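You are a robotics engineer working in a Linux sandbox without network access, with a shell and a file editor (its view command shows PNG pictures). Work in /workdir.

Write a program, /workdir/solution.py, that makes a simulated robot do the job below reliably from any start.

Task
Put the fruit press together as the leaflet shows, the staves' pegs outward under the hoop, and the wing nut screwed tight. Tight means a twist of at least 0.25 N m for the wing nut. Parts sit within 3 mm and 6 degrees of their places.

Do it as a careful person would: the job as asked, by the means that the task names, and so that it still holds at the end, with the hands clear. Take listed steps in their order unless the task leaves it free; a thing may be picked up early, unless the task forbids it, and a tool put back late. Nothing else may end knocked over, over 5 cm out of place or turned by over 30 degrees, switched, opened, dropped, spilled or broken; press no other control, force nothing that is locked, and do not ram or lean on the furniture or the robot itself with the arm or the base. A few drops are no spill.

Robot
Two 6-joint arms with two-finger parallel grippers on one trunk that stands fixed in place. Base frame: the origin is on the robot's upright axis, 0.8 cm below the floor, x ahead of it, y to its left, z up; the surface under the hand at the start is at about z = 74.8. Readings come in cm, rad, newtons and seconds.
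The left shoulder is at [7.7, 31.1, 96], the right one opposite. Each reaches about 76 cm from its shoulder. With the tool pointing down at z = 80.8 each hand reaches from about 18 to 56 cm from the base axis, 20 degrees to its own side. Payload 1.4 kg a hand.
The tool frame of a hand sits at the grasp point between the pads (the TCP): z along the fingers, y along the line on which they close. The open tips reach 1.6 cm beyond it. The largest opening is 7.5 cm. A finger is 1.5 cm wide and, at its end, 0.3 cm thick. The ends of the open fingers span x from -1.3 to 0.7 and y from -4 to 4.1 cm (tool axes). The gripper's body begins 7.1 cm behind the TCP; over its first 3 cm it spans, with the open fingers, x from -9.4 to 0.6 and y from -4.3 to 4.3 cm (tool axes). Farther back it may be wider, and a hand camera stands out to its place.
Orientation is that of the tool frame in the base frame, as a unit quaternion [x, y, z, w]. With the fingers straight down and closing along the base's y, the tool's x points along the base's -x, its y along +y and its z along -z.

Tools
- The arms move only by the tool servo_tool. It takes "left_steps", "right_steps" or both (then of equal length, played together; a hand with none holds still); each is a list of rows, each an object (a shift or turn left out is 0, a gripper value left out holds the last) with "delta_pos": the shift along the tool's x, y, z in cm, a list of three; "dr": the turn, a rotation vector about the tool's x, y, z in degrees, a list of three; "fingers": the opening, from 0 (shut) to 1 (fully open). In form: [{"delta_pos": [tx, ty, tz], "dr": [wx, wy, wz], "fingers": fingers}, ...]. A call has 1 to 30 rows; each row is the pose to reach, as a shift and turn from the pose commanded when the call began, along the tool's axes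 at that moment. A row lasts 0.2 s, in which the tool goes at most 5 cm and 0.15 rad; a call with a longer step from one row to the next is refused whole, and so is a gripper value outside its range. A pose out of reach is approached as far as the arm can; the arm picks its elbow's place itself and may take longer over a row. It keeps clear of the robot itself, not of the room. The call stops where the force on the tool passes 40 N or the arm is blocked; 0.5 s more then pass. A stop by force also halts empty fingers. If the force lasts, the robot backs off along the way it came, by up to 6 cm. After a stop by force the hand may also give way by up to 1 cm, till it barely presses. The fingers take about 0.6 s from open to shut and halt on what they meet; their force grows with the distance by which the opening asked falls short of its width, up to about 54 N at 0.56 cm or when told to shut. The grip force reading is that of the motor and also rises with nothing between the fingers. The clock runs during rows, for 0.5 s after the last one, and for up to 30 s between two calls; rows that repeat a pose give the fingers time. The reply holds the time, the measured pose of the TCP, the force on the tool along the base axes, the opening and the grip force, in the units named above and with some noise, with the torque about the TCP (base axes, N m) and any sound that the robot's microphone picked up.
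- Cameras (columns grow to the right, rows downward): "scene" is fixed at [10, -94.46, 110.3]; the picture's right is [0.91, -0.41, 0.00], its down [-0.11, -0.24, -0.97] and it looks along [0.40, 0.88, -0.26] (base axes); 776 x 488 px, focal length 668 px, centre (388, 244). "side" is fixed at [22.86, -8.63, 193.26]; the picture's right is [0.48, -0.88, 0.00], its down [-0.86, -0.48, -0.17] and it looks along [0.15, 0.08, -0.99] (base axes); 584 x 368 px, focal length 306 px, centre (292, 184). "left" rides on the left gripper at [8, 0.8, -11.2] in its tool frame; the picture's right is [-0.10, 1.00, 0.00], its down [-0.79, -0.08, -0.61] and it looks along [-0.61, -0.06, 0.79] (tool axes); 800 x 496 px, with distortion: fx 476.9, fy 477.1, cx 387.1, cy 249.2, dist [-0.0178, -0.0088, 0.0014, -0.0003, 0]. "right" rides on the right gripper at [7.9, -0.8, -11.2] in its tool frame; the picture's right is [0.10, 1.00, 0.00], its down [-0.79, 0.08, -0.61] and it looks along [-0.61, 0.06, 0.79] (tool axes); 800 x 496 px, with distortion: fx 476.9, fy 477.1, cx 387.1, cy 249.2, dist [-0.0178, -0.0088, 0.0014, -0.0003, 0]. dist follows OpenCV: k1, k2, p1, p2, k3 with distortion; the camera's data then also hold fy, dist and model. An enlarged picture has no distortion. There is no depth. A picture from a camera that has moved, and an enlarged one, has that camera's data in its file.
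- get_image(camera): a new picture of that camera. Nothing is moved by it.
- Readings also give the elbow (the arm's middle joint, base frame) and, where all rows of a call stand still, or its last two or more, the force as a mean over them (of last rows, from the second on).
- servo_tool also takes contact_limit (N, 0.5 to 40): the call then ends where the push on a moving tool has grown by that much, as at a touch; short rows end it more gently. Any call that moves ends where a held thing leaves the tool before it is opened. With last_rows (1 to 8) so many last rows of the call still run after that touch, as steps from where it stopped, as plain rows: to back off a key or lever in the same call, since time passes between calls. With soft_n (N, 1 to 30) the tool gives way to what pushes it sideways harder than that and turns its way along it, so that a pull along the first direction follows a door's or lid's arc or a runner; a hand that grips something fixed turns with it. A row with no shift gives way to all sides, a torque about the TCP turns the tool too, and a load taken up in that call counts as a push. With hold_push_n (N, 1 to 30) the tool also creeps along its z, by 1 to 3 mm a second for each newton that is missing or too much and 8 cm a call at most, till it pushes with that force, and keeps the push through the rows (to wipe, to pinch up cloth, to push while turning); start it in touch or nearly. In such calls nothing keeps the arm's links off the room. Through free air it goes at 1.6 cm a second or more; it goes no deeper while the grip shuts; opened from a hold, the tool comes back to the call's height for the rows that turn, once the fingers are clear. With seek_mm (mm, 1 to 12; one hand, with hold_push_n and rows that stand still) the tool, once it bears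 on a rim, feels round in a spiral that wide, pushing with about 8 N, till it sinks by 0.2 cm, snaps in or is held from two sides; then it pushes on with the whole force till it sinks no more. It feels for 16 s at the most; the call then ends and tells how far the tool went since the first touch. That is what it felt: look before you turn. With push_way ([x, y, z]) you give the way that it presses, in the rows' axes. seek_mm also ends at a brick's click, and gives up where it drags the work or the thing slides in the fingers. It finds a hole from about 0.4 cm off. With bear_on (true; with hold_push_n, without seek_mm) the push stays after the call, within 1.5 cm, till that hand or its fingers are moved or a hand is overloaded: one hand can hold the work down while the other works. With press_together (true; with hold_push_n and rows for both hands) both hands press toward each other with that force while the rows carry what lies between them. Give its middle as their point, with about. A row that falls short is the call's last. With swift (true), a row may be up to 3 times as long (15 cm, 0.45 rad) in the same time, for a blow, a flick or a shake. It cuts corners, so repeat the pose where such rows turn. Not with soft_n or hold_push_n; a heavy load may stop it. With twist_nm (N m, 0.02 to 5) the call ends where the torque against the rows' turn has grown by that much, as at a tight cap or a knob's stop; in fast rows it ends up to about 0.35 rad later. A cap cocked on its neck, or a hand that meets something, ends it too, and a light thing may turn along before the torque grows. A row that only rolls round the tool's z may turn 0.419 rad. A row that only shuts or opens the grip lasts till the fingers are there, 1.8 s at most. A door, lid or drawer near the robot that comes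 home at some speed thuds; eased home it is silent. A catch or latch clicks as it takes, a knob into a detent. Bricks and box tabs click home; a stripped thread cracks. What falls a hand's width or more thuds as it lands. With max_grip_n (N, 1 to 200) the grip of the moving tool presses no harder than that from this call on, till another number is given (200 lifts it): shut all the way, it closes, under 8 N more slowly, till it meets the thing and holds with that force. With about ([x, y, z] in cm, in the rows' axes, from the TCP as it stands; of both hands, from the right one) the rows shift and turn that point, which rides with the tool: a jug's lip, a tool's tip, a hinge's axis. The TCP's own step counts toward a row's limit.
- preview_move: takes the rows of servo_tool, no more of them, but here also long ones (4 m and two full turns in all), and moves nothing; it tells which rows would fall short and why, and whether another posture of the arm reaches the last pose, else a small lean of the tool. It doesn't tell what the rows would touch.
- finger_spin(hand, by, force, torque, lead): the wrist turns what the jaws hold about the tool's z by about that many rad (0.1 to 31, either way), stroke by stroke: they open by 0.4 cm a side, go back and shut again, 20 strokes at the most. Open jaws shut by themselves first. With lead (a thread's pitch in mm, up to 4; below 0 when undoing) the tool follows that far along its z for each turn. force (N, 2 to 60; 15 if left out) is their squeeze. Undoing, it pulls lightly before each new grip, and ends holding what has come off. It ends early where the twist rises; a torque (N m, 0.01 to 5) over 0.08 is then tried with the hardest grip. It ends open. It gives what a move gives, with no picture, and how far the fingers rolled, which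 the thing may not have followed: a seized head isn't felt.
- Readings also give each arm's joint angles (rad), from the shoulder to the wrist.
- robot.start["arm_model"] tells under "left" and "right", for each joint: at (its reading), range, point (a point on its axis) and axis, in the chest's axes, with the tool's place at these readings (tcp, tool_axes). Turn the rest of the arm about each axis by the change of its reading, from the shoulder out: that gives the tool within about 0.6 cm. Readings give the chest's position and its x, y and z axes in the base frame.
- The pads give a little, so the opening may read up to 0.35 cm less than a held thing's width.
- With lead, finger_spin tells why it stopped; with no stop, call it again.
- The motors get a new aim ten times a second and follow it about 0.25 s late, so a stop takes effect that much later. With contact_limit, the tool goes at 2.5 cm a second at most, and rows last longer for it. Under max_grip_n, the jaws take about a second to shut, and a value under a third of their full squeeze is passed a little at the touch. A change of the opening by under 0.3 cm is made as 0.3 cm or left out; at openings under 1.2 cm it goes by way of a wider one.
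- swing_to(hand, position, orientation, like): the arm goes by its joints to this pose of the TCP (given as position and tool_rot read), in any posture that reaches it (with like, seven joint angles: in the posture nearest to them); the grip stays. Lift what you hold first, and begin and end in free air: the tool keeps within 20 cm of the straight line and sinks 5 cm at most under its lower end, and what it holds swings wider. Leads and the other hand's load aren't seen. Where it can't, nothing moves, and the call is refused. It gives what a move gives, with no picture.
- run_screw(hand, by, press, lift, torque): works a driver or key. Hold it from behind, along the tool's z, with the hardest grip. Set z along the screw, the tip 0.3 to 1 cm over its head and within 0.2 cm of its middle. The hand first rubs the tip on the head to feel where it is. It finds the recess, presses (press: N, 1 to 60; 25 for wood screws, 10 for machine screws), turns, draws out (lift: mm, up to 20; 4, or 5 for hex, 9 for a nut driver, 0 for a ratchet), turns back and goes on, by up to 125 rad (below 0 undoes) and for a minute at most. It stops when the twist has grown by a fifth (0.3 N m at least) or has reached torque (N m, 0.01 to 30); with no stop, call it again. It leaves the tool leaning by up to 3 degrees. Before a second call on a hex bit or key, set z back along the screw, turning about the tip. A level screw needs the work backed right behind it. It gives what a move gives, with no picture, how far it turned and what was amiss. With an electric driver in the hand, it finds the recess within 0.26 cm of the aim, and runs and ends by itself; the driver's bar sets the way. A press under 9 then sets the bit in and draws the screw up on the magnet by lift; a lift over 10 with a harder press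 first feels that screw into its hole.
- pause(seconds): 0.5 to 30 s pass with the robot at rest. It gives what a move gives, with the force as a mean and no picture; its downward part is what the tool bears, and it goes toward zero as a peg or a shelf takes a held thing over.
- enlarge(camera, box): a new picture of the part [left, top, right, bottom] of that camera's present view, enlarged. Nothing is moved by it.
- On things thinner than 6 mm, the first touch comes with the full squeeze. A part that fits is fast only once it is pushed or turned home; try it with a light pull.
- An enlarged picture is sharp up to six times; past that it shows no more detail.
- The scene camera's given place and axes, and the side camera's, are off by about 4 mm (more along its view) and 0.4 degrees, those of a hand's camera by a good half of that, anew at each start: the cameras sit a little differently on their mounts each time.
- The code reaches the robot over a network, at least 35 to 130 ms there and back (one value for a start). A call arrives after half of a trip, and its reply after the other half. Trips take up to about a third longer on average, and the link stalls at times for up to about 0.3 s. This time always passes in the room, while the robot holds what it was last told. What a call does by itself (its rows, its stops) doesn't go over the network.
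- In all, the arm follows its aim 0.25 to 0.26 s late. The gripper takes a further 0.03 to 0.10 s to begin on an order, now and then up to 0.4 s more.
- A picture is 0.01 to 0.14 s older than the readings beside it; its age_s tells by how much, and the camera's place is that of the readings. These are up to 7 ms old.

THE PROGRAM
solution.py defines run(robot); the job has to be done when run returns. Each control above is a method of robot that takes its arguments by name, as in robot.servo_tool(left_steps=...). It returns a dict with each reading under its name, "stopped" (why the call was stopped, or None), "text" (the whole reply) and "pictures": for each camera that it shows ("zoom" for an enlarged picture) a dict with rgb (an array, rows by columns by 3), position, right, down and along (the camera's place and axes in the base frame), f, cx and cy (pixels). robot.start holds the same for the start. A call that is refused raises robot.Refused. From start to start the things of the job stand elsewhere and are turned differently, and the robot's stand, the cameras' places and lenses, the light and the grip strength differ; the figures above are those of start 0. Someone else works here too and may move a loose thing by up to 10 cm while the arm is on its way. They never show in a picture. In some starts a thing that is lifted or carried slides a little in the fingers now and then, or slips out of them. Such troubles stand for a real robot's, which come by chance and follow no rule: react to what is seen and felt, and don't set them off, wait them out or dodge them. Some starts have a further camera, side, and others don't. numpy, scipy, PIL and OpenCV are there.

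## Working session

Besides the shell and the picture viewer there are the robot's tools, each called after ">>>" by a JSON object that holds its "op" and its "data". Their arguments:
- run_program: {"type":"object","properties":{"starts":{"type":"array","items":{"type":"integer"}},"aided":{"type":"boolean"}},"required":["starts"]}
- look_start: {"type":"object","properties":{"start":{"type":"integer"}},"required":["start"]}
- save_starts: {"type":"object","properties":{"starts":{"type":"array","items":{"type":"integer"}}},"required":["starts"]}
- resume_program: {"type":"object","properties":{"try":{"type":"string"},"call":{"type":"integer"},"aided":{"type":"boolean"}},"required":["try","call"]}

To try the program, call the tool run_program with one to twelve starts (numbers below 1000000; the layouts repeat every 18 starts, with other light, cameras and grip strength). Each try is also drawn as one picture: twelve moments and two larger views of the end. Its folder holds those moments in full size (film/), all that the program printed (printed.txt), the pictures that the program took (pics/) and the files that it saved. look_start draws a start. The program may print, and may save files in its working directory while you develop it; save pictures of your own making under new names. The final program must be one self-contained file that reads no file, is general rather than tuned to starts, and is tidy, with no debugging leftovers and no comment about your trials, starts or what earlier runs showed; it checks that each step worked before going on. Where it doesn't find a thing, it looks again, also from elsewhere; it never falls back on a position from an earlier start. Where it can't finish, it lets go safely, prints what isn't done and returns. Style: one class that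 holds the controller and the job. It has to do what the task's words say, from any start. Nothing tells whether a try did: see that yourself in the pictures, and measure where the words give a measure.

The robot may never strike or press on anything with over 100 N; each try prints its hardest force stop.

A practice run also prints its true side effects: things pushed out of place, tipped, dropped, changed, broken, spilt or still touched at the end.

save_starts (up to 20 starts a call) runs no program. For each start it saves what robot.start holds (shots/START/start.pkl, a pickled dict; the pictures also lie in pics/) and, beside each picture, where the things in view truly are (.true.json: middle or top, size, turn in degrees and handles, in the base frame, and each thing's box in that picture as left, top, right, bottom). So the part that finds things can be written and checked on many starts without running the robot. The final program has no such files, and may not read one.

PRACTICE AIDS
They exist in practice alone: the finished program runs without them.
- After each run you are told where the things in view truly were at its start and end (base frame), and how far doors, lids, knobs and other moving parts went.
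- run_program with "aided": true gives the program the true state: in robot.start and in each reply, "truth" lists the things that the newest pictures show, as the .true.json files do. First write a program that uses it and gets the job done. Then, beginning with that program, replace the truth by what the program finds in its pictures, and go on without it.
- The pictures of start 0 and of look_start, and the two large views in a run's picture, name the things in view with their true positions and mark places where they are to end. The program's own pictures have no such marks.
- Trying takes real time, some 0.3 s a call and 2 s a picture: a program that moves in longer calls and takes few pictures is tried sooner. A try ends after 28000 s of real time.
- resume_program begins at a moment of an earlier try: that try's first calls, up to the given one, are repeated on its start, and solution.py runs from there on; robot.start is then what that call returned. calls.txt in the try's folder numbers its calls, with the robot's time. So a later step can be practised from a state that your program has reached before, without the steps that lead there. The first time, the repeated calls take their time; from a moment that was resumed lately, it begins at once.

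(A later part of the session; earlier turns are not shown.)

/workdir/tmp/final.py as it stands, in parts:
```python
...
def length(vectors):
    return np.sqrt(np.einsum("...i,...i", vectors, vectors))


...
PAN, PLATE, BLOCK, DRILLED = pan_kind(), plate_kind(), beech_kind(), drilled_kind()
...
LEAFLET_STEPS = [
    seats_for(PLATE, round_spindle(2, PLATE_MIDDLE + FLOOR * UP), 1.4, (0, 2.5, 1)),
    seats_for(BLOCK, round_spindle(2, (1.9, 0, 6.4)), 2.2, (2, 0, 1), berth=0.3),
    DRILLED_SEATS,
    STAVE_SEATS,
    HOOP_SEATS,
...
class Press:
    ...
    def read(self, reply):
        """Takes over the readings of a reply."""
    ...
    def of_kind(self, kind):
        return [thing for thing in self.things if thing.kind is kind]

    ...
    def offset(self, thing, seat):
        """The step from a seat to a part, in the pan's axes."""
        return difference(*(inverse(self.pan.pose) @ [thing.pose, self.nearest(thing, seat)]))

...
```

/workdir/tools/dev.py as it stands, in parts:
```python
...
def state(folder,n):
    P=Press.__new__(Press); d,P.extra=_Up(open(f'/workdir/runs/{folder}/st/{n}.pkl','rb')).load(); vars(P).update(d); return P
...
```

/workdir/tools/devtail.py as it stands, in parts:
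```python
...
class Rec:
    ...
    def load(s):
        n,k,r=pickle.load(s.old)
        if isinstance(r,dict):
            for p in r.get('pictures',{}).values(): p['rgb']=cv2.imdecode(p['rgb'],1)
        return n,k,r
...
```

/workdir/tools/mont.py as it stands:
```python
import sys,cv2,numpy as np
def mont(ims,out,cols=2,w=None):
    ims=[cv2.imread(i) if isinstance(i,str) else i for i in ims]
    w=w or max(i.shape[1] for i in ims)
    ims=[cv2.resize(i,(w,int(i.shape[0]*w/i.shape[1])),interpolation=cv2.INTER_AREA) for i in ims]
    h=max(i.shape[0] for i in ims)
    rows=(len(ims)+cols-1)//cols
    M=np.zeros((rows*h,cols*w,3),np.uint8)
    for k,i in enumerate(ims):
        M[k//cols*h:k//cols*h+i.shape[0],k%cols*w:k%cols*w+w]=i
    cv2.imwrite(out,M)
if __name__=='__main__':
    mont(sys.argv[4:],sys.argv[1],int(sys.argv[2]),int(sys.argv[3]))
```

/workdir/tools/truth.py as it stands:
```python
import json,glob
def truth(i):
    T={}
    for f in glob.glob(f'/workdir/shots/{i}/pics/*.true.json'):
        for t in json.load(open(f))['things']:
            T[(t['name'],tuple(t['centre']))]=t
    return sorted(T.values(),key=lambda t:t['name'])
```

View /workdir/tmp/m.jpg

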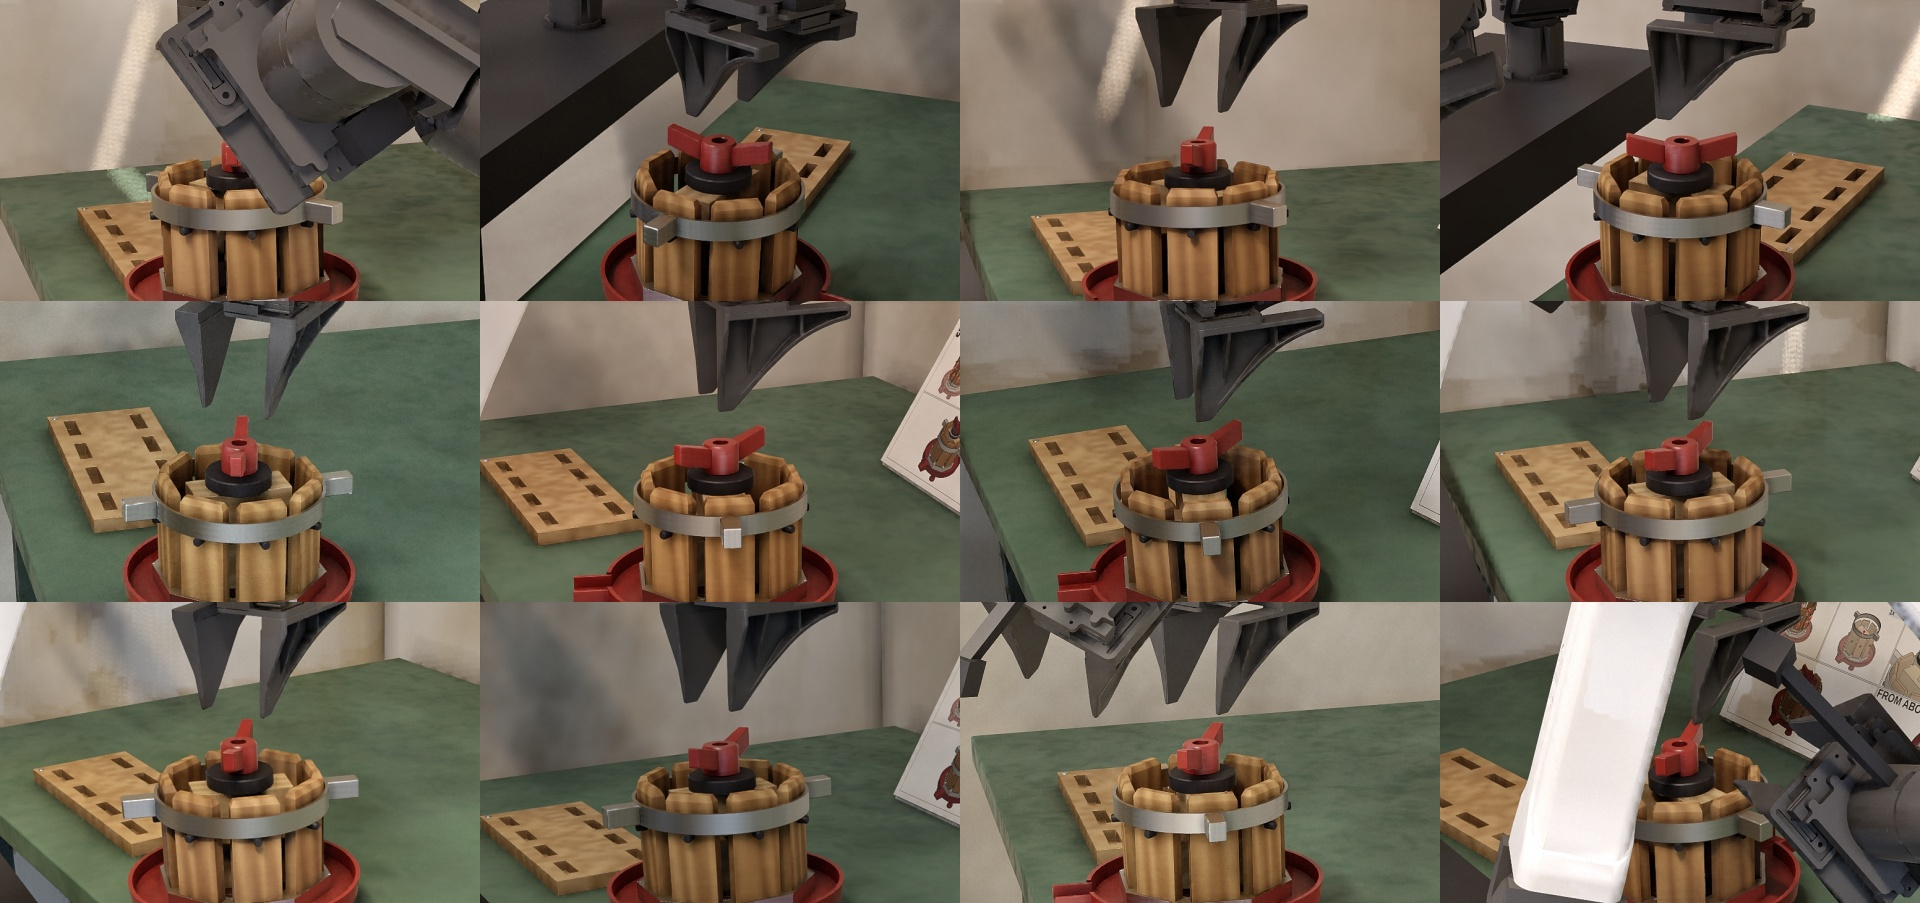

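View /workdir/runs/077_start327/film.png

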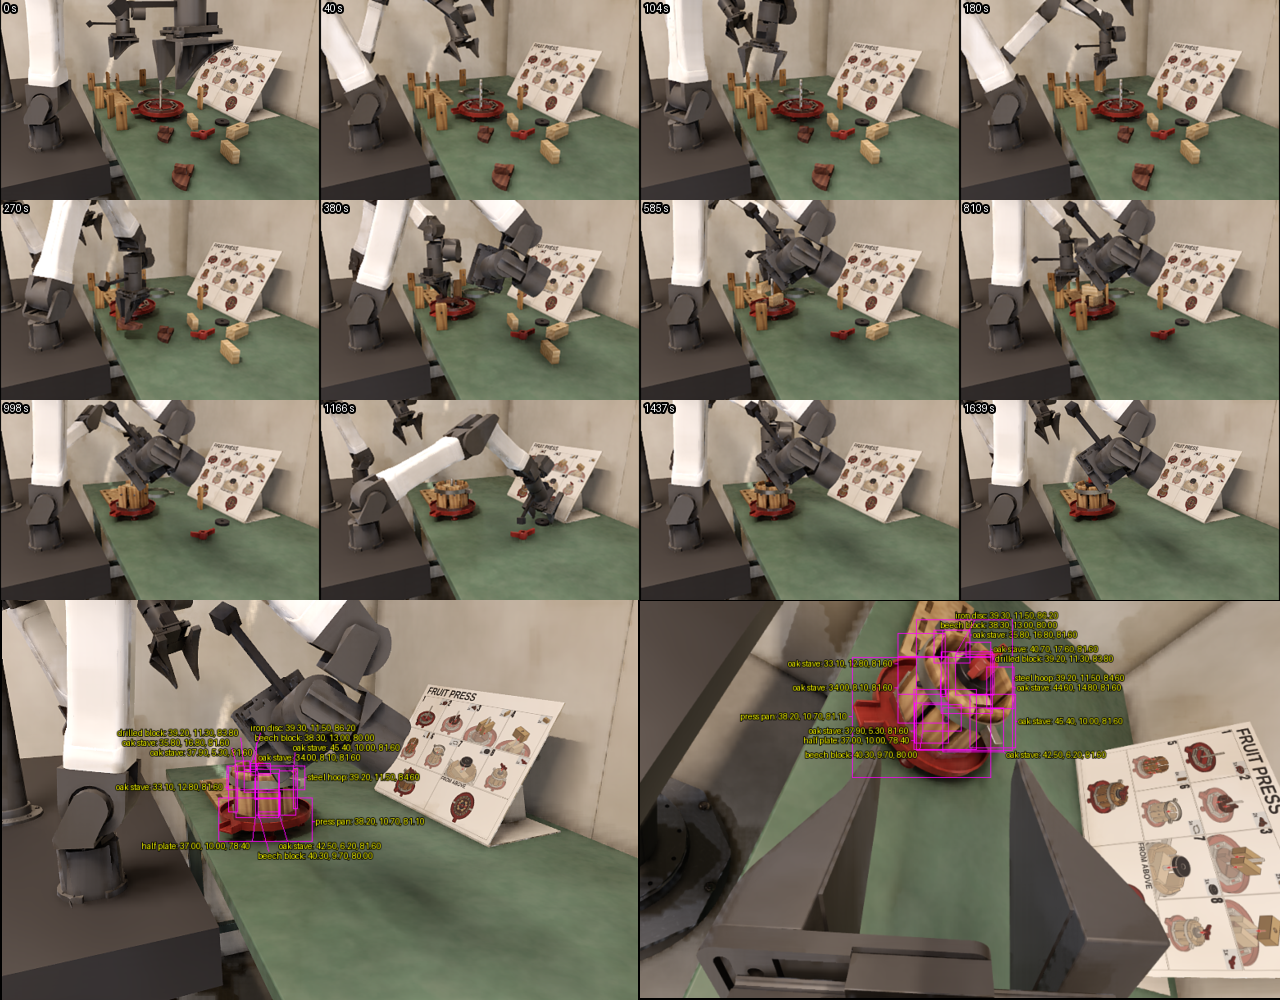

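```bash
cd /workdir; ls runs/077_start338; ls runs/077_start338/pics | grep png | sort -n | wc -l; head -c 600 runs/077_start338/pics/$(ls runs/077_start338/pics | grep zoom.json | sort -n | tail -1); echo; head -3 runs/077_start338/calls.txt; cat tools/dev.py 2>/dev/null | head -120; ls tools
```

```text
calls.txt
film
film.png
pics
printed.txt
solution.py
419
{"position": [-26.58, -102.02, 137.92], "right": [0.8102, -0.5861, 0.0], "down": [-0.2317, -0.3202, -0.9186], "along": [0.5384, 0.7442, -0.3952], "f": 2681.5, "cx": 598.0, "cy": 316.0, "age_s": 0.039}
1 5.2 s servo_tool
2 8.7 s servo_tool
3 8.8 s get_image
import sys,os,pickle,json,time,glob
sys.path.insert(0,'/workdir/tools')
exec(compile(''.join(open(f).read() for f in sorted(glob.glob('/workdir/src/*.py'))),'/workdir/tmp/all.py','exec'))
open('/workdir/tmp/all.py','w').write(''.join(open(f).read() for f in sorted(glob.glob('/workdir/src/*.py'))))
from mont import mont
from truth import truth
np.set_printoptions(precision=3,suppress=True,linewidth=200)
exec(open('/workdir/tools/devfun.py').read())
def records(path):
    R=[]
    with open(path+'/rec.pkl','rb') as f:
        while True:
            try: R.append(pickle.load(f))
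            except EOFError: return R
def decoded(r): return {**r,'pictures':{c:{**p,'rgb':cv2.imdecode(p['rgb'],1)} for c,p in r['pictures'].items()}}
class Loose:
    """replays a record picture by picture"""
    Refused=KeyError
    def __init__(s,path): s.R=records(path); s.start=decoded(s.R[0][2]); s.n=0
    def __getattr__(s,name):
        def f(**k):
            j=next(i for i in range(s.n+1,len(s.R)) if s.R[i][0] in('get_image','enlarge'))
            if name in('get_image','enlarge'):
                j=next(i for i in range(j,len(s.R)) if s.R[i][1].get('camera')==k['camera']); s.R.insert(s.n+1,s.R.pop(j)) if s.R[j-1][0]=='enlarge' else None
                s.n=next(i for i in range(s.n+1,len(s.R)) if s.R[i][0] in('get_image','enlarge')); return decoded(s.R[s.n][2])
            return next(s.R[i][2] for i in range(j,-1,-1) if 'left_position' in s.R[i][2])
        return f
Press.debug=lambda s,v:None; Press.trace=lambda s,*a:None; Press.keep=lambda s,*a:None
Press.note=lambda s,*a,level=1:print(*a) if level<=VERB[0] else None
VERB=[1]
def surveyed(path):
    P=Press(Loose(path)); out=[]
    def keep(n,v): out.append(v); raise StopIteration
    P.keep=keep; P.route=lambda arm,goal:goal[None]
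    try: P.survey()
    except StopIteration: pass
    return P,out[0]
def refit(P,views,kind,make,par,rounds=6,sig=.3):
    """fits shape parameters; make(**par) gives a shape"""
    names=list(par); p0=dict(par)
    for it in range(rounds):
        s=kind.shape=make(**par); D=[]
        for n in names:
            e=make(**{**par,n:par[n]+1e-4}).ends; D.append((e[s.edge,0]+s.along[:,None]*(e[s.edge,1]-e[s.edge,0])-s.points)/1e-4)
        D=np.array(D); H=np.eye(len(names))/sig**2; g=np.array([p0[n]-par[n] for n in names])/sig**2; sup=[]
        for v,others,things in views:
            d=render(v,others,blank(v))
            for t in things:
                e=visible_edges(v,d,t)
                if len(e.points)<30: continue
                W=np.diag([.1]*3+[.004]*3)**2; f=fit_edges(v,t.pose,e,W); sup.append(f.support)
                blur=max(1.2,6*(1-1.3*it/rounds))*v.f/apart(v.pose,t.pose)[0]/13
                pl,wo=find_steps(v,e,project(v,apply(t.pose,e.points))[0],int(3*blur)+2); b=wo*np.exp(-.5*((pl-(f.slopes@f.step)[:,None]*(it>rounds/2))/blur)**2)
                m=pl[np.arange(len(b)),b.argmax(1)]; w=b.max(1)/(b.max(1)+.25)/blur**2/3
                J=np.c_[f.slopes,np.einsum('pnj,nj->np',D[:,e.index],f.slopes[:,:3]@t.pose[:3,:3])]
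                A=J.T*w@J; c=J.T*w@m; K=A[6:,:6]@inverse(A[:6,:6]+inverse(W)); H+=A[6:,6:]-K@A[:6,6:]; g+=c[6:]-K@c[:6]
        for n,x in zip(names,np.linalg.solve(H,g)): par[n]+=float(x)
        print(np.mean(sup).round(2),end=' ')
    print(kind.name,{n:round(x,2) for n,x in par.items()})
def traces(path):
    R=[]
    with open(path+'/trace.pkl','rb') as f:
        while True:
            try: R.append(pickle.load(f))
            except EOFError: return R
def start_of(path): return pickle.load(open(path+'/rec.pkl','rb'))[2]
_KINDS=[PAN,PLATE,BLOCK,DRILLED,STAVE,HOOP,DISC,NUT,RACK,LEAFLET]
class _Up(pickle.Unpickler):
    def persistent_load(s,n): return next(k for k in _KINDS if k.name==n)
def state(folder,n):
    P=Press.__new__(Press); d,P.extra=_Up(open(f'/workdir/runs/{folder}/st/{n}.pkl','rb')).load(); vars(P).update(d); return P
def plan_map(P,sites=(),out='tmp/a.jpg',k=3):
    im=np.where(P.table>0,230,90).astype(np.uint8)
    im=cv2.cvtColor(cv2.resize(im,None,fx=k,fy=k,interpolation=0),cv2.COLOR_GRAY2BGR)
    def dot(p,c,r=0): q=((p-CORNER)/CELL*k).astype(int); cv2.circle(im,(int(q[1]),int(q[0])),r,c,-1)
    for t in P.things:
        if not t.lost:
            for p in apply(t.pose,t.kind.shape.points): dot(p,(0,0,255))
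    for s in sites: dot(s[-1][:3,3],(0,160,0),2)
    for a in P.arms: dot(P.foot(a)+(5,0,0),(255,0,0),5)
    im=im[::-1,::-1]
    if out: cv2.imwrite(out,im)
    return im
class _Pk(pickle.Pickler):
    def persistent_id(s,o): return next((k.name for k in _KINDS if k is o),None) if type(o) is SimpleNamespace else None
def cached(folder):
    f=f'/workdir/tmp/sv_{folder}.pkl'
    if not os.path.exists(f):
        P,views=surveyed('/workdir/runs/'+folder)
        for v in views: del v.drawing
        _Pk(open(f,'wb')).dump(({k:v for k,v in vars(P).items() if k not in('robot','keep','route')},views))
    P=Press.__new__(Press); d,views=_Up(open(f,'rb')).load(); vars(P).update(d); P.prepare(views); return P,views
def end_truth(folder):
    import re
    L=int(folder.split('start')[1]); T=[dict(t) for t in truth(L%18)]
    if L==49: [t for t in T if t['name']=='press pan'][0]['centre']=np.add([t for t in T if t['name']=='press pan'][0]['centre'],(-2.5,-5.4,0))
    return T
def true_things(P,L):
    T=truth(L%18); z=[t for t in T if t['name']=='press pan'][0]; G=P.pan.pose@inverse(true_pose(z))
    return [SimpleNamespace(kind=KIND[t['name']],pose=G@true_pose(t)) for t in T]
def found(folder):
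    P=Press.__new__(Press); d,views=_Up(open(f'/workdir/tmp/fd_{folder}.pkl','rb')).load(); vars(P).update(d); P.prepare(views); return P,views
def crops(P,views,point,things,out='tmp/a.jpg',r=14,cols=6,w=260):
    ims=[]
    for k,v in enumerate(views):
        px,d=project(v,np.array(point,float))
        if d<3 or not inside(v,px,-30): continue
        im=overlay(P,v,1,things); h=int(r*v.f/d); im=cv2.getRectSubPix(im,(2*h,2*h),tuple(map(float,np.clip(px,0,v.size-1))))
        im=cv2.resize(im,(w,w),interpolation=cv2.INTER_CUBIC); cv2.putText(im,str(k),(5,20),0,.7,(255,255,255),2); ims.append(im)
    while len(ims)%cols: ims.append(np.zeros((w,w,3),np.uint8))
    cv2.imwrite(out,np.vstack([np.hstack(ims[i:i+cols]) for i in range(0,len(ims),cols)]))
class Exact:
    """replays a record call by call from a checkpoint"""
    Refused=KeyError
    def __init__(s,path,n): s.R=records(path); s.start=decoded(s.R[0][2]); s.n=n
    def __getattr__(s,name):
        def f(**k):
            s.n+=1; assert s.R[s.n][0]==name,(s.n,name,s.R[s.n][0]); return decoded(s.R[s.n][2])
        return f
def replay(folder,n):
__pycache__
chk.py
dev.py
devfun.py
devtail.py
ed.py
lib.py
lines.py
lint.py
mont.py
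truth.py
virt.py
vs.py
```

View /workdir/runs/077_start338/film.png

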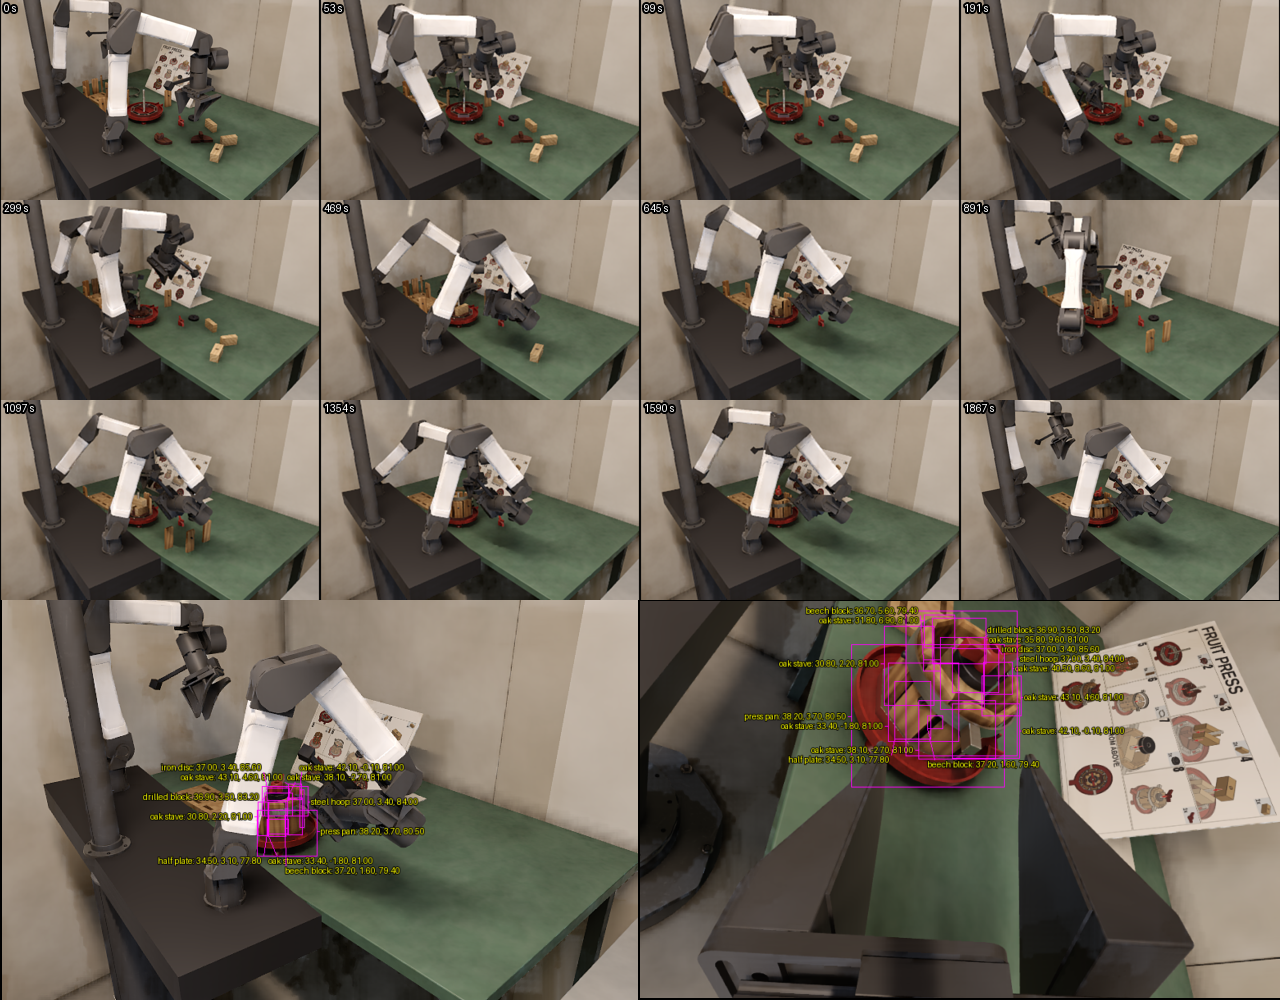

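```bash
cd /workdir; awk '{print $1,$2,substr($4,1,3)}' runs/077_start338/calls.txt | awk '$2>400 && $2<660 && $3=="enl"' | awk 'NR%2==0{printf "%s@%s ",$1,$2}'; echo; ls runs/077_start338/pics | grep png | sort -n | sed -n 95,190p | tr '\n' ' '; cat tmp/u4.py
```

```text
255@445.4 261@452.4 267@457.5 273@462.9 279@467.8 285@473.2 299@496.3 311@513.0 329@543.1 341@559.9 354@581.9 365@596.4 377@615.7 383@622.3 394@637.3 
240_zoom.png 248_left.png 249_zoom.png 250_zoom.png 254_left.png 255_zoom.png 256_zoom.png 259_right.png 264_right.png 267_right.png 273_right.png 278_left.png 285_left.png 287_left.png 290_left.png 291_zoom.png 292_zoom.png 296_left.png 297_zoom.png 298_zoom.png 302_left.png 303_zoom.png 304_zoom.png 308_left.png 309_zoom.png 310_zoom.png 314_left.png 315_zoom.png 316_zoom.png 321_left.png 322_zoom.png 323_zoom.png 327_right.png 331_right.png 333_right.png 336_right.png 337_zoom.png 338_zoom.png 348_right.png 349_zoom.png 350_zoom.png 355_left.png 362_left.png 365_left.png 367_left.png 368_zoom.png 369_zoom.png 380_left.png 381_zoom.png 382_zoom.png 384_left.png 388_left.png 391_left.png 393_left.png 394_zoom.png 396_zoom.png 405_left.png 406_zoom.png 407_zoom.png 409_left.png 413_left.png 415_left.png 418_left.png 419_zoom.png 420_zoom.png 424_left.png 425_zoom.png 426_zoom.png 435_left.png 436_zoom.png 437_zoom.png 441_left.png 446_left.png 449_left.png 451_left.png 452_zoom.png 453_zoom.png 459_left.png 460_zoom.png 461_zoom.png 473_left.png 474_zoom.png 475_zoom.png 477_left.png 481_left.png 483_left.png 485_left.png 486_zoom.png 487_zoom.png 497_left.png 498_zoom.png 499_zoom.png 501_left.png 505_left.png 507_left.png 509_left.png from dev import *
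import re
for f in sorted(x for x in os.listdir('runs') if x[:3] in sys.argv[1:]):
    log=open(f'runs/{f}/log.txt').read()
    cp={m[1]:int(m[2]) for m in re.finditer(r'CHECKPOINT (.*) (\d+)',log)}
    out=[]
    for name in('before stave','before hoop','before disc','after build_up','end'):
        P=state(f,cp[name]); out.append('%5.1f'%(P.offset(P.of_kind(DRILLED)[0],DRILLED_SEATS[0])[5]/DEG))
    print(f,*out)
```

```bash
cd /workdir; cat > tmp/u5.py <<'EOF'
from dev import *
import re
for f in sorted(x for x in os.listdir('runs') if x[:3] in sys.argv[1:]):
    log=open(f'runs/{f}/log.txt').read()
    cp={m[1]:int(m[2]) for m in re.finditer(r'CHECKPOINT (.*) (\d+)',log)}
    if 'end' not in cp: continue
    Ps=[state(f,cp[n]) for n in('before drilled block','before stave','before hoop','end')]
    for k in range(2):
        out=[]
        for P in Ps:
            b=P.of_kind(BLOCK)[k]; s=min(LEAFLET_STEPS[1],key=lambda s:length(P.offset(b,s)[:3])); o=P.offset(b,s)*np.r_[[10*np.sign(s.local[0,3])]*3,0,0,57]
            out.append('%4.1f %4.1f %4.1f |'%(o[0],o[1],o[5]))
        print(f,*out)
EOF
./py tmp/u5.py 067 072; cd runs/077_start338/pics; python3 /workdir/tools/mont.py /workdir/tmp/m.jpg 4 480 2{49,55}_zoom.png 2{91,97}_zoom.png 3{03,09,15,22,37,49,68,81,94}_zoom.png 4{06,19,36}_zoom.png
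```

```text
067_start287  0.2 -0.1 -0.1 |  0.2 -0.1  0.0 |  0.3 -0.3  0.2 |  0.1 -0.1 -0.3 |
067_start287 -0.2  1.6 -0.1 |  0.0  1.8 -0.0 | -0.5  1.3  0.1 |  0.0  1.6 -0.1 |
067_start302 -0.7  0.4 -0.1 | -0.5  0.6 -0.1 | -0.8  0.5  0.9 | -0.9  0.8 -0.7 |
067_start302  0.7  0.2  0.2 |  0.6 -0.0  0.2 |  0.8 -0.1  0.3 |  0.8 -0.4  0.5 |
067_start303  0.5 -1.2 -0.4 |  0.3 -1.3 -0.3 |  0.1 -1.4 -0.6 |  0.0 -1.2 -0.1 |
067_start303  1.1 -0.2 -0.0 |  0.8 -0.2 -0.2 |  0.8 -0.2 -0.1 |  0.9 -0.1 -0.2 |
067_start304  0.3  0.7 -0.6 |  0.2  0.7 -0.5 | -0.1  1.1  0.2 |  0.1  0.9 -0.1 |
067_start304 -0.4 -0.3  1.3 | -0.3 -0.5  1.4 | -0.2 -0.5  1.0 | -0.4 -0.5  1.1 |
067_start305  0.1  0.5  0.0 | -0.0  0.4  0.1 |  0.1  0.1  0.2 | -0.0  0.1 -0.1 |
067_start305 -0.2 -0.9 -0.2 | -0.2 -0.8  0.0 | -0.4 -0.9  0.0 | -0.1 -0.4  0.4 |
067_start306 -0.7 -0.2  0.1 |  0.0  0.3  0.2 | -0.0  0.8  0.1 |  0.6  0.7 -0.8 |
067_start306 -0.3  0.8  0.1 | -0.5  0.3 -0.2 | -0.9  0.2 -0.1 | -0.3 -0.0 -0.1 |
067_start307 -0.6  0.2 -0.2 | -0.6 -0.0 -0.4 | -0.5  0.0 -0.3 | -0.6 -0.0 -0.1 |
067_start307 -1.0  0.3 -0.2 | -0.9  0.4 -0.2 | -0.8  0.6 -0.3 | -0.9  0.6  0.2 |
067_start308  0.3  0.8 -0.0 |  0.5  0.8 -0.2 |  0.3  0.9 -0.1 |  1.2  1.2  0.5 |
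067_start308  0.7 -0.1  0.1 |  0.5 -0.2  0.0 |  0.5 -0.2  0.0 |  0.6 -0.6 -0.1 |
072_start311  0.3  0.3 -0.3 |  0.4  0.4 -0.0 |  0.2  0.6  0.3 |  0.3  0.5 -0.3 |
072_start311 -0.8  1.0  0.2 | -0.9  0.9  0.1 | -0.6  0.9  0.2 | -0.8  0.9 -0.0 |
072_start318 -0.3 -0.0  0.2 | -0.2  0.0 -0.0 | -0.2 -0.0  0.2 | -0.3  0.1  0.0 |
072_start318  0.3  1.0  0.2 |  0.3  0.9  0.2 | -0.1  0.6  0.3 |  0.3  1.1  0.6 |
072_start321  0.3  0.7  0.0 |  0.3  0.3 -0.1 |  0.2  0.4  0.0 |  0.1  0.4 -0.1 |
072_start321  0.5  0.4 -0.4 |  0.6  0.4 -0.3 |  0.7  0.3 -0.4 |  0.5  0.2 -0.4 |
072_start322 -0.1  0.5 -0.1 | -0.2  0.5 -0.1 | -0.3  0.3  0.0 | -0.3  0.3  0.1 |
072_start322  0.7 -0.2 -0.3 |  0.6 -0.4 -0.2 |  0.9 -0.2 -0.2 |  0.5 -0.2 -0.4 |
072_start323 -0.6 -0.7 -0.2 | -0.7 -0.7  0.0 | -0.7 -0.7 -0.2 | -0.7 -0.7 -0.1 |
072_start323  0.1  0.7  0.1 |  0.2  0.7  0.2 | -0.4  0.4  0.8 |  0.2  0.6  0.3 |
072_start324 -0.2 -0.1 -0.0 | -0.1 -0.1  0.1 | -0.1  0.0  0.4 | -0.1  0.2  0.2 |
072_start324  0.7 -0.2  0.1 |  0.7 -0.2 -0.1 |  0.6 -0.3  0.4 |  0.6 -0.4  0.0 |
072_start325 -0.8 -0.2 -0.1 | -1.0 -0.4 -0.1 | -1.0 -0.1 -0.6 | -1.1 -0.2  0.0 |
072_start325 -0.0 -0.3 -0.1 | -0.1 -0.4  0.2 |  0.4 -0.1 -0.5 |  0.2 -0.3 -0.2 |
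072_start326 -0.6  0.7  0.0 | -0.4  0.8  0.1 | -1.1 -0.1 -1.4 | -1.0  0.0 -1.7 |
072_start326  0.5 -0.5 -0.2 |  0.4 -0.7 -0.0 |  0.2 -0.1 -0.6 |  0.4 -0.4 -1.3 |
```

View /workdir/tmp/m.jpg

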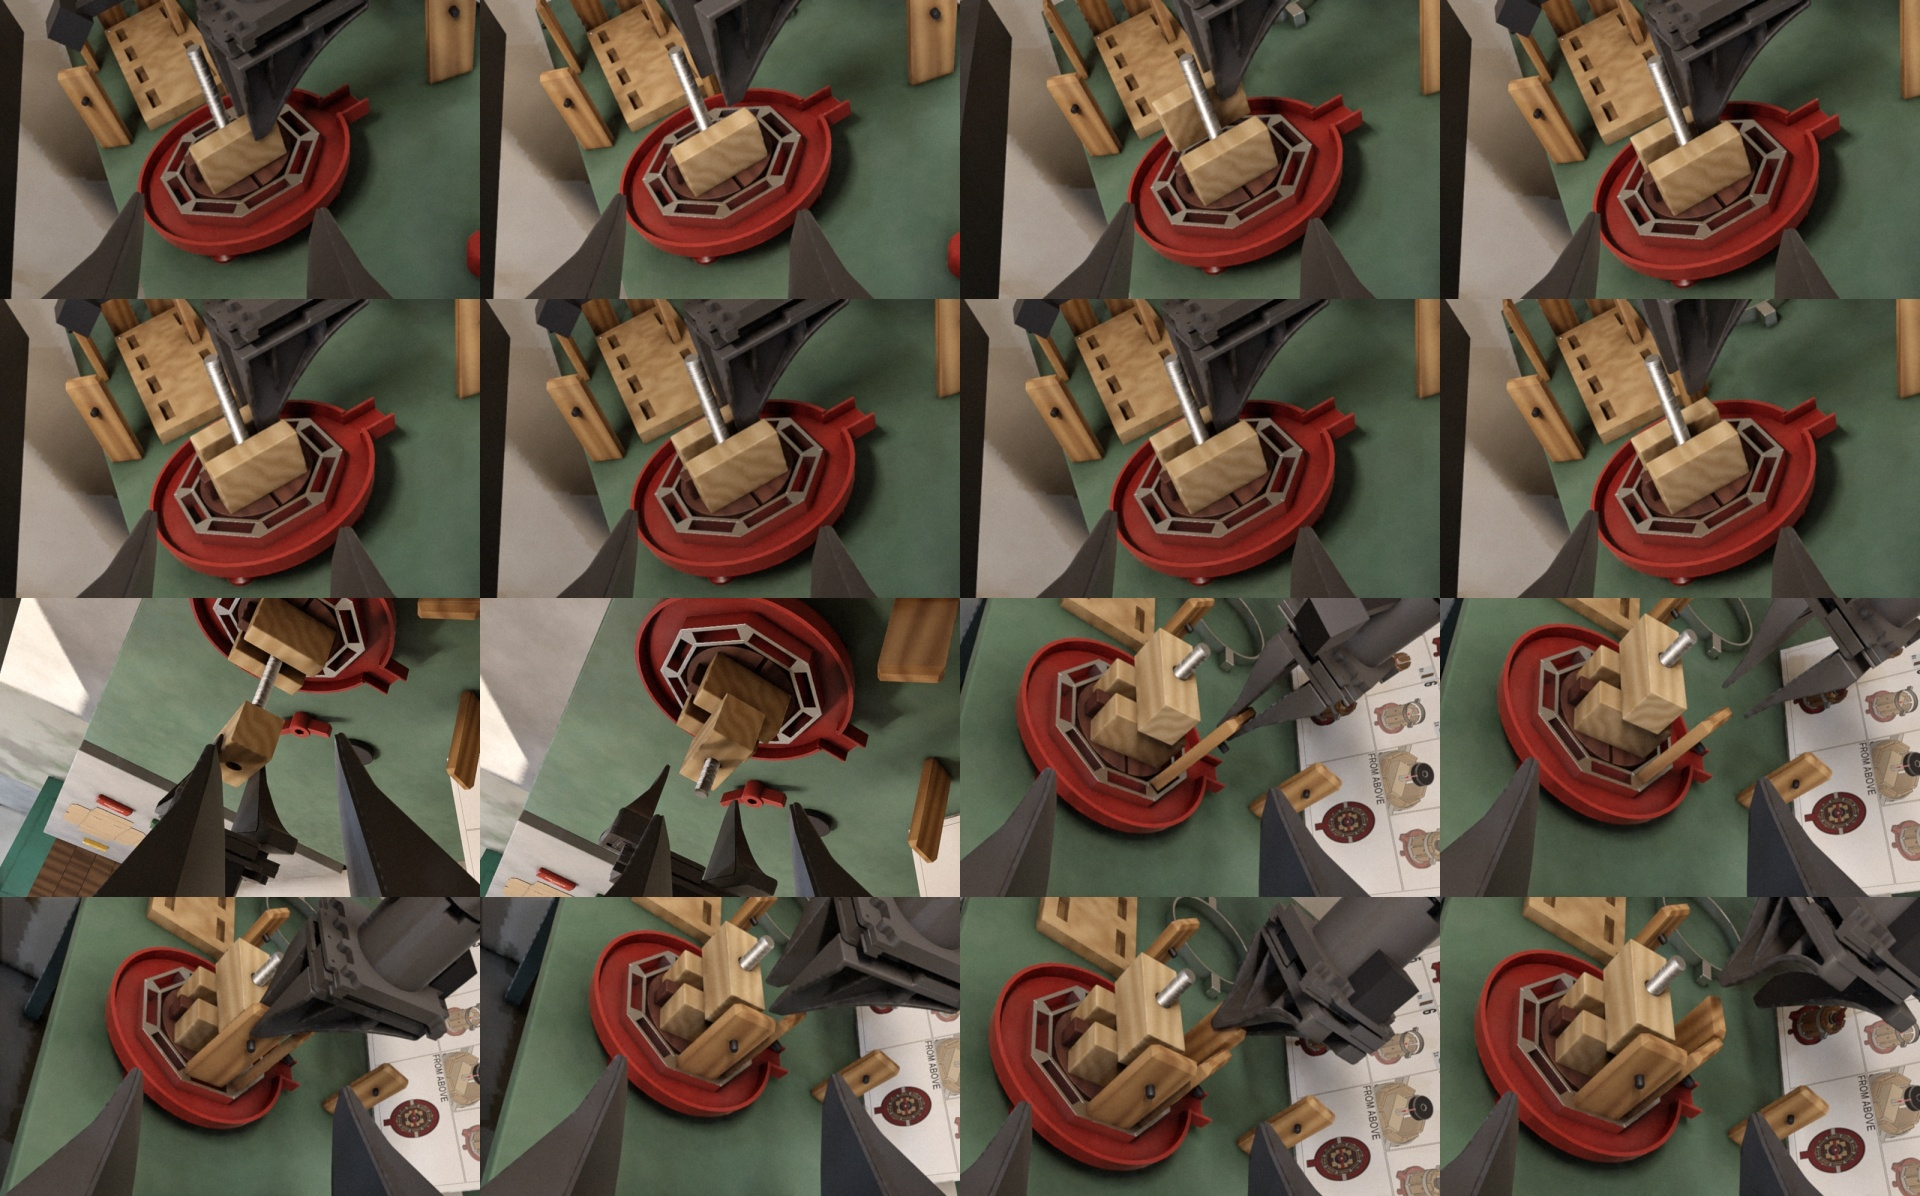

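```bash
cd /workdir; cmp solution.py tmp/final.py; printf 'def run(robot):\n    robot.pause(seconds=0.5)\n' > solution.py
```

```text
(no output)
```

>>> {"op": "resume_program", "data": {"try": "077_start338", "call": 323}}

```text
start 338: the program ran to its end; ended at 540 s after 1 calls; force stops 0; side effects: pr stave3 is still touched; picture: runs/078_start338/film.png
truly, at the start (base frame, cm): press pan middle [42.1, 5.0, 80.5], turned 100.0 degrees; oak stave middle [33.4, 49.0, 78.0], turned 178.0 degrees; oak stave middle [40.3, 19.3, 78.0], turned 51.0 degrees; oak stave middle [39.3, 51.0, 78.0], turned 63.0 degrees; oak stave middle [24.7, 18.8, 78.0], turned -25.0 degrees; oak stave middle [22.9, 39.0, 78.0], turned -89.0 degrees; oak stave middle [35.6, 36.0, 78.4], turned -83.0 degrees; oak stave middle [58.1, 7.2, 78.0], turned -8.0 degrees; oak stave middle [27.4, 48.6, 78.0], turned -166.0 degrees; steel hoop middle [50.2, 37.3, 73.8], turned 95.0 degrees; half plate middle [34.0, -19.0, 74.9], turned 95.0 degrees; beech block middle [59.2, -24.4, 75.0], turned -12.0 degrees; half plate middle [48.7, -28.7, 74.9], turned -31.0 degrees; beech block middle [55.8, -38.1, 75.0], turned -113.0 degrees; drilled block middle [45.2, -41.4, 74.8], turned 29.0 degrees; iron disc middle [59.6, -12.1, 73.6], turned -99.0 degrees
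truly, at the end (base frame, cm): press pan middle [38.2, 3.7, 80.5], turned 101.0 degrees; oak stave middle [33.4, 49.0, 78.0], turned 178.0 degrees; oak stave middle [40.3, 19.3, 78.0], turned 51.0 degrees; oak stave middle [39.3, 51.0, 78.0], turned 63.0 degrees; oak stave middle [44.3, -1.2, 84.6], turned 56.0 degrees; oak stave middle [22.9, 39.0, 78.0], turned -89.0 degrees; oak stave middle [35.6, 36.0, 78.4], turned -83.0 degrees; oak stave middle [58.1, 7.2, 78.0], turned -8.0 degrees; oak stave middle [27.4, 48.6, 78.0], turned -166.0 degrees; steel hoop middle [50.2, 37.3, 73.8], turned 95.0 degrees; half plate middle [34.5, 3.0, 77.8], turned 101.0 degrees; beech block middle [36.6, 5.2, 79.4], turned 101.0 degrees; half plate middle [39.3, 3.9, 77.8], turned -79.0 degrees; beech block middle [37.2, 1.4, 79.4], turned -79.0 degrees; drilled block middle [36.9, 3.5, 83.2], turned 101.0 degrees; iron disc middle [59.6, -12.1, 73.6], turned -99.0 degrees
```

>>> {"op": "resume_program", "data": {"try": "077_start338", "call": 350}}

```text
start 338: the program ran to its end; ended at 580 s after 1 calls; force stops 0; side effects: pr stave2 is still touched; picture: runs/079_start338/film.png
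truly, at the start (base frame, cm): press pan middle [42.1, 5.0, 80.5], turned 100.0 degrees; oak stave middle [33.4, 49.0, 78.0], turned 178.0 degrees; oak stave middle [40.3, 19.3, 78.0], turned 51.0 degrees; oak stave middle [39.3, 51.0, 78.0], turned 63.0 degrees; oak stave middle [24.7, 18.8, 78.0], turned -25.0 degrees; oak stave middle [22.9, 39.0, 78.0], turned -89.0 degrees; oak stave middle [35.6, 36.0, 78.4], turned -83.0 degrees; oak stave middle [58.1, 7.2, 78.0], turned -8.0 degrees; oak stave middle [27.4, 48.6, 78.0], turned -166.0 degrees; steel hoop middle [50.2, 37.3, 73.8], turned 95.0 degrees; half plate middle [34.0, -19.0, 74.9], turned 95.0 degrees; beech block middle [59.2, -24.4, 75.0], turned -12.0 degrees; half plate middle [48.7, -28.7, 74.9], turned -31.0 degrees; beech block middle [55.8, -38.1, 75.0], turned -113.0 degrees; drilled block middle [45.2, -41.4, 74.8], turned 29.0 degrees; iron disc middle [59.6, -12.1, 73.6], turned -99.0 degrees
truly, at the end (base frame, cm): press pan middle [38.2, 3.7, 80.5], turned 101.0 degrees; oak stave middle [33.4, 49.0, 78.0], turned 178.0 degrees; oak stave middle [40.3, 19.3, 78.0], turned 51.0 degrees; oak stave middle [38.4, -5.3, 84.3], turned 11.0 degrees; oak stave middle [42.2, -0.1, 81.0], turned 56.0 degrees; oak stave middle [22.9, 39.0, 78.0], turned -89.0 degrees; oak stave middle [35.6, 36.0, 78.4], turned -83.0 degrees; oak stave middle [58.1, 7.2, 78.0], turned -8.0 degrees; oak stave middle [27.4, 48.6, 78.0], turned -166.0 degrees; steel hoop middle [50.2, 37.3, 73.8], turned 95.0 degrees; half plate middle [34.5, 3.0, 77.8], turned 101.0 degrees; beech block middle [36.6, 5.2, 79.4], turned 101.0 degrees; half plate middle [39.3, 3.9, 77.8], turned -79.0 degrees; beech block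 middle [37.2, 1.4, 79.4], turned -79.0 degrees; drilled block middle [36.9, 3.5, 83.2], turned 101.0 degrees; iron disc middle [59.6, -12.1, 73.6], turned -99.0 degrees
```

>>> {"op": "resume_program", "data": {"try": "077_start338", "call": 1000}}

```text
start 338: the program ran to its end; ended at 1558 s after 1 calls; force stops 0; side effects: pr stave1 on the floor; picture: runs/080_start338/film.png
truly, at the start (base frame, cm): press pan middle [42.1, 5.0, 80.5], turned 100.0 degrees; oak stave middle [33.4, 49.0, 78.0], turned 178.0 degrees; oak stave middle [40.3, 19.3, 78.0], turned 51.0 degrees; oak stave middle [39.3, 51.0, 78.0], turned 63.0 degrees; oak stave middle [24.7, 18.8, 78.0], turned -25.0 degrees; oak stave middle [22.9, 39.0, 78.0], turned -89.0 degrees; oak stave middle [35.6, 36.0, 78.4], turned -83.0 degrees; oak stave middle [58.1, 7.2, 78.0], turned -8.0 degrees; oak stave middle [27.4, 48.6, 78.0], turned -166.0 degrees; steel hoop middle [50.2, 37.3, 73.8], turned 95.0 degrees; half plate middle [34.0, -19.0, 74.9], turned 95.0 degrees; beech block middle [59.2, -24.4, 75.0], turned -12.0 degrees; half plate middle [48.7, -28.7, 74.9], turned -31.0 degrees; beech block middle [55.8, -38.1, 75.0], turned -113.0 degrees; drilled block middle [45.2, -41.4, 74.8], turned 29.0 degrees; iron disc middle [59.6, -12.1, 73.6], turned -99.0 degrees
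truly, at the end (base frame, cm): press pan middle [38.2, 3.7, 80.5], turned 101.0 degrees; oak stave middle [45.0, 14.2, 75.3], turned 165.0 degrees; oak stave middle [37.3, -8.3, -0.2], turned 112.0 degrees; oak stave middle [38.2, -2.7, 81.0], turned 11.0 degrees; oak stave middle [41.8, -0.1, 81.2], turned 56.0 degrees; oak stave middle [32.9, -1.9, 81.3], turned -34.0 degrees; oak stave middle [14.9, 14.0, 5.5], turned -56.0 degrees; oak stave middle [30.8, 2.2, 81.0], turned -79.0 degrees; oak stave middle [43.6, 3.1, 81.3], turned 101.0 degrees; steel hoop middle [39.6, 1.6, 81.3], turned 63.0 degrees; half plate middle [34.5, 3.0, 77.8], turned 101.0 degrees; beech block middle [36.7, 5.2, 79.4], turned 101.0 degrees; half plate middle [39.3, 3.9, 77.8], turned -79.0 degrees; beech block middle [37.2, 1.4, 79.4], turned -79.0 degrees; drilled block middle [37.0, 3.5, 83.2], turned 37.0 degrees; iron disc middle [36.9, 3.4, 86.7], turned -46.0 degrees
```

```bash
cd /workdir; cp tmp/final.py solution.py
```

```text
(no output)
```

```bash
cd /workdir; cat > tmp/v1.py <<'EOF'
import sys,glob,json,cv2,numpy as np,os
d=sys.argv[1]; lo,hi=int(sys.argv[2]),int(sys.argv[3]); which=sys.argv[4]; w=int(sys.argv[5]) if len(sys.argv)>5 else 320
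fs=sorted(glob.glob(d+'/pics/*.png'),key=lambda f:int(os.path.basename(f).split('_')[0])); ims=[]
for f in fs:
    n=int(os.path.basename(f).split('_')[0])
    if not lo<=n<=hi: continue
    j=json.load(open(f[:-3]+'json')); scene=j['position'][1]<-70
    kind='s' if scene else 'z' if 'zoom' in f else 'h'
    if kind not in which: continue
    im=cv2.resize(cv2.imread(f),(w,w*62//100),interpolation=cv2.INTER_AREA); cv2.putText(im,os.path.basename(f)[:-4],(3,16),0,.55,(255,255,255),2); ims.append(im)
c=1920//w
while len(ims)%c: ims.append(ims[0]*0)
cv2.imwrite('tmp/m.jpg',np.vstack([np.hstack(ims[i:i+c]) for i in range(0,len(ims),c)])); print(len(ims))
EOF
python3 tmp/v1.py runs/077_start338 440 1130 z 320
```

```text
48
```

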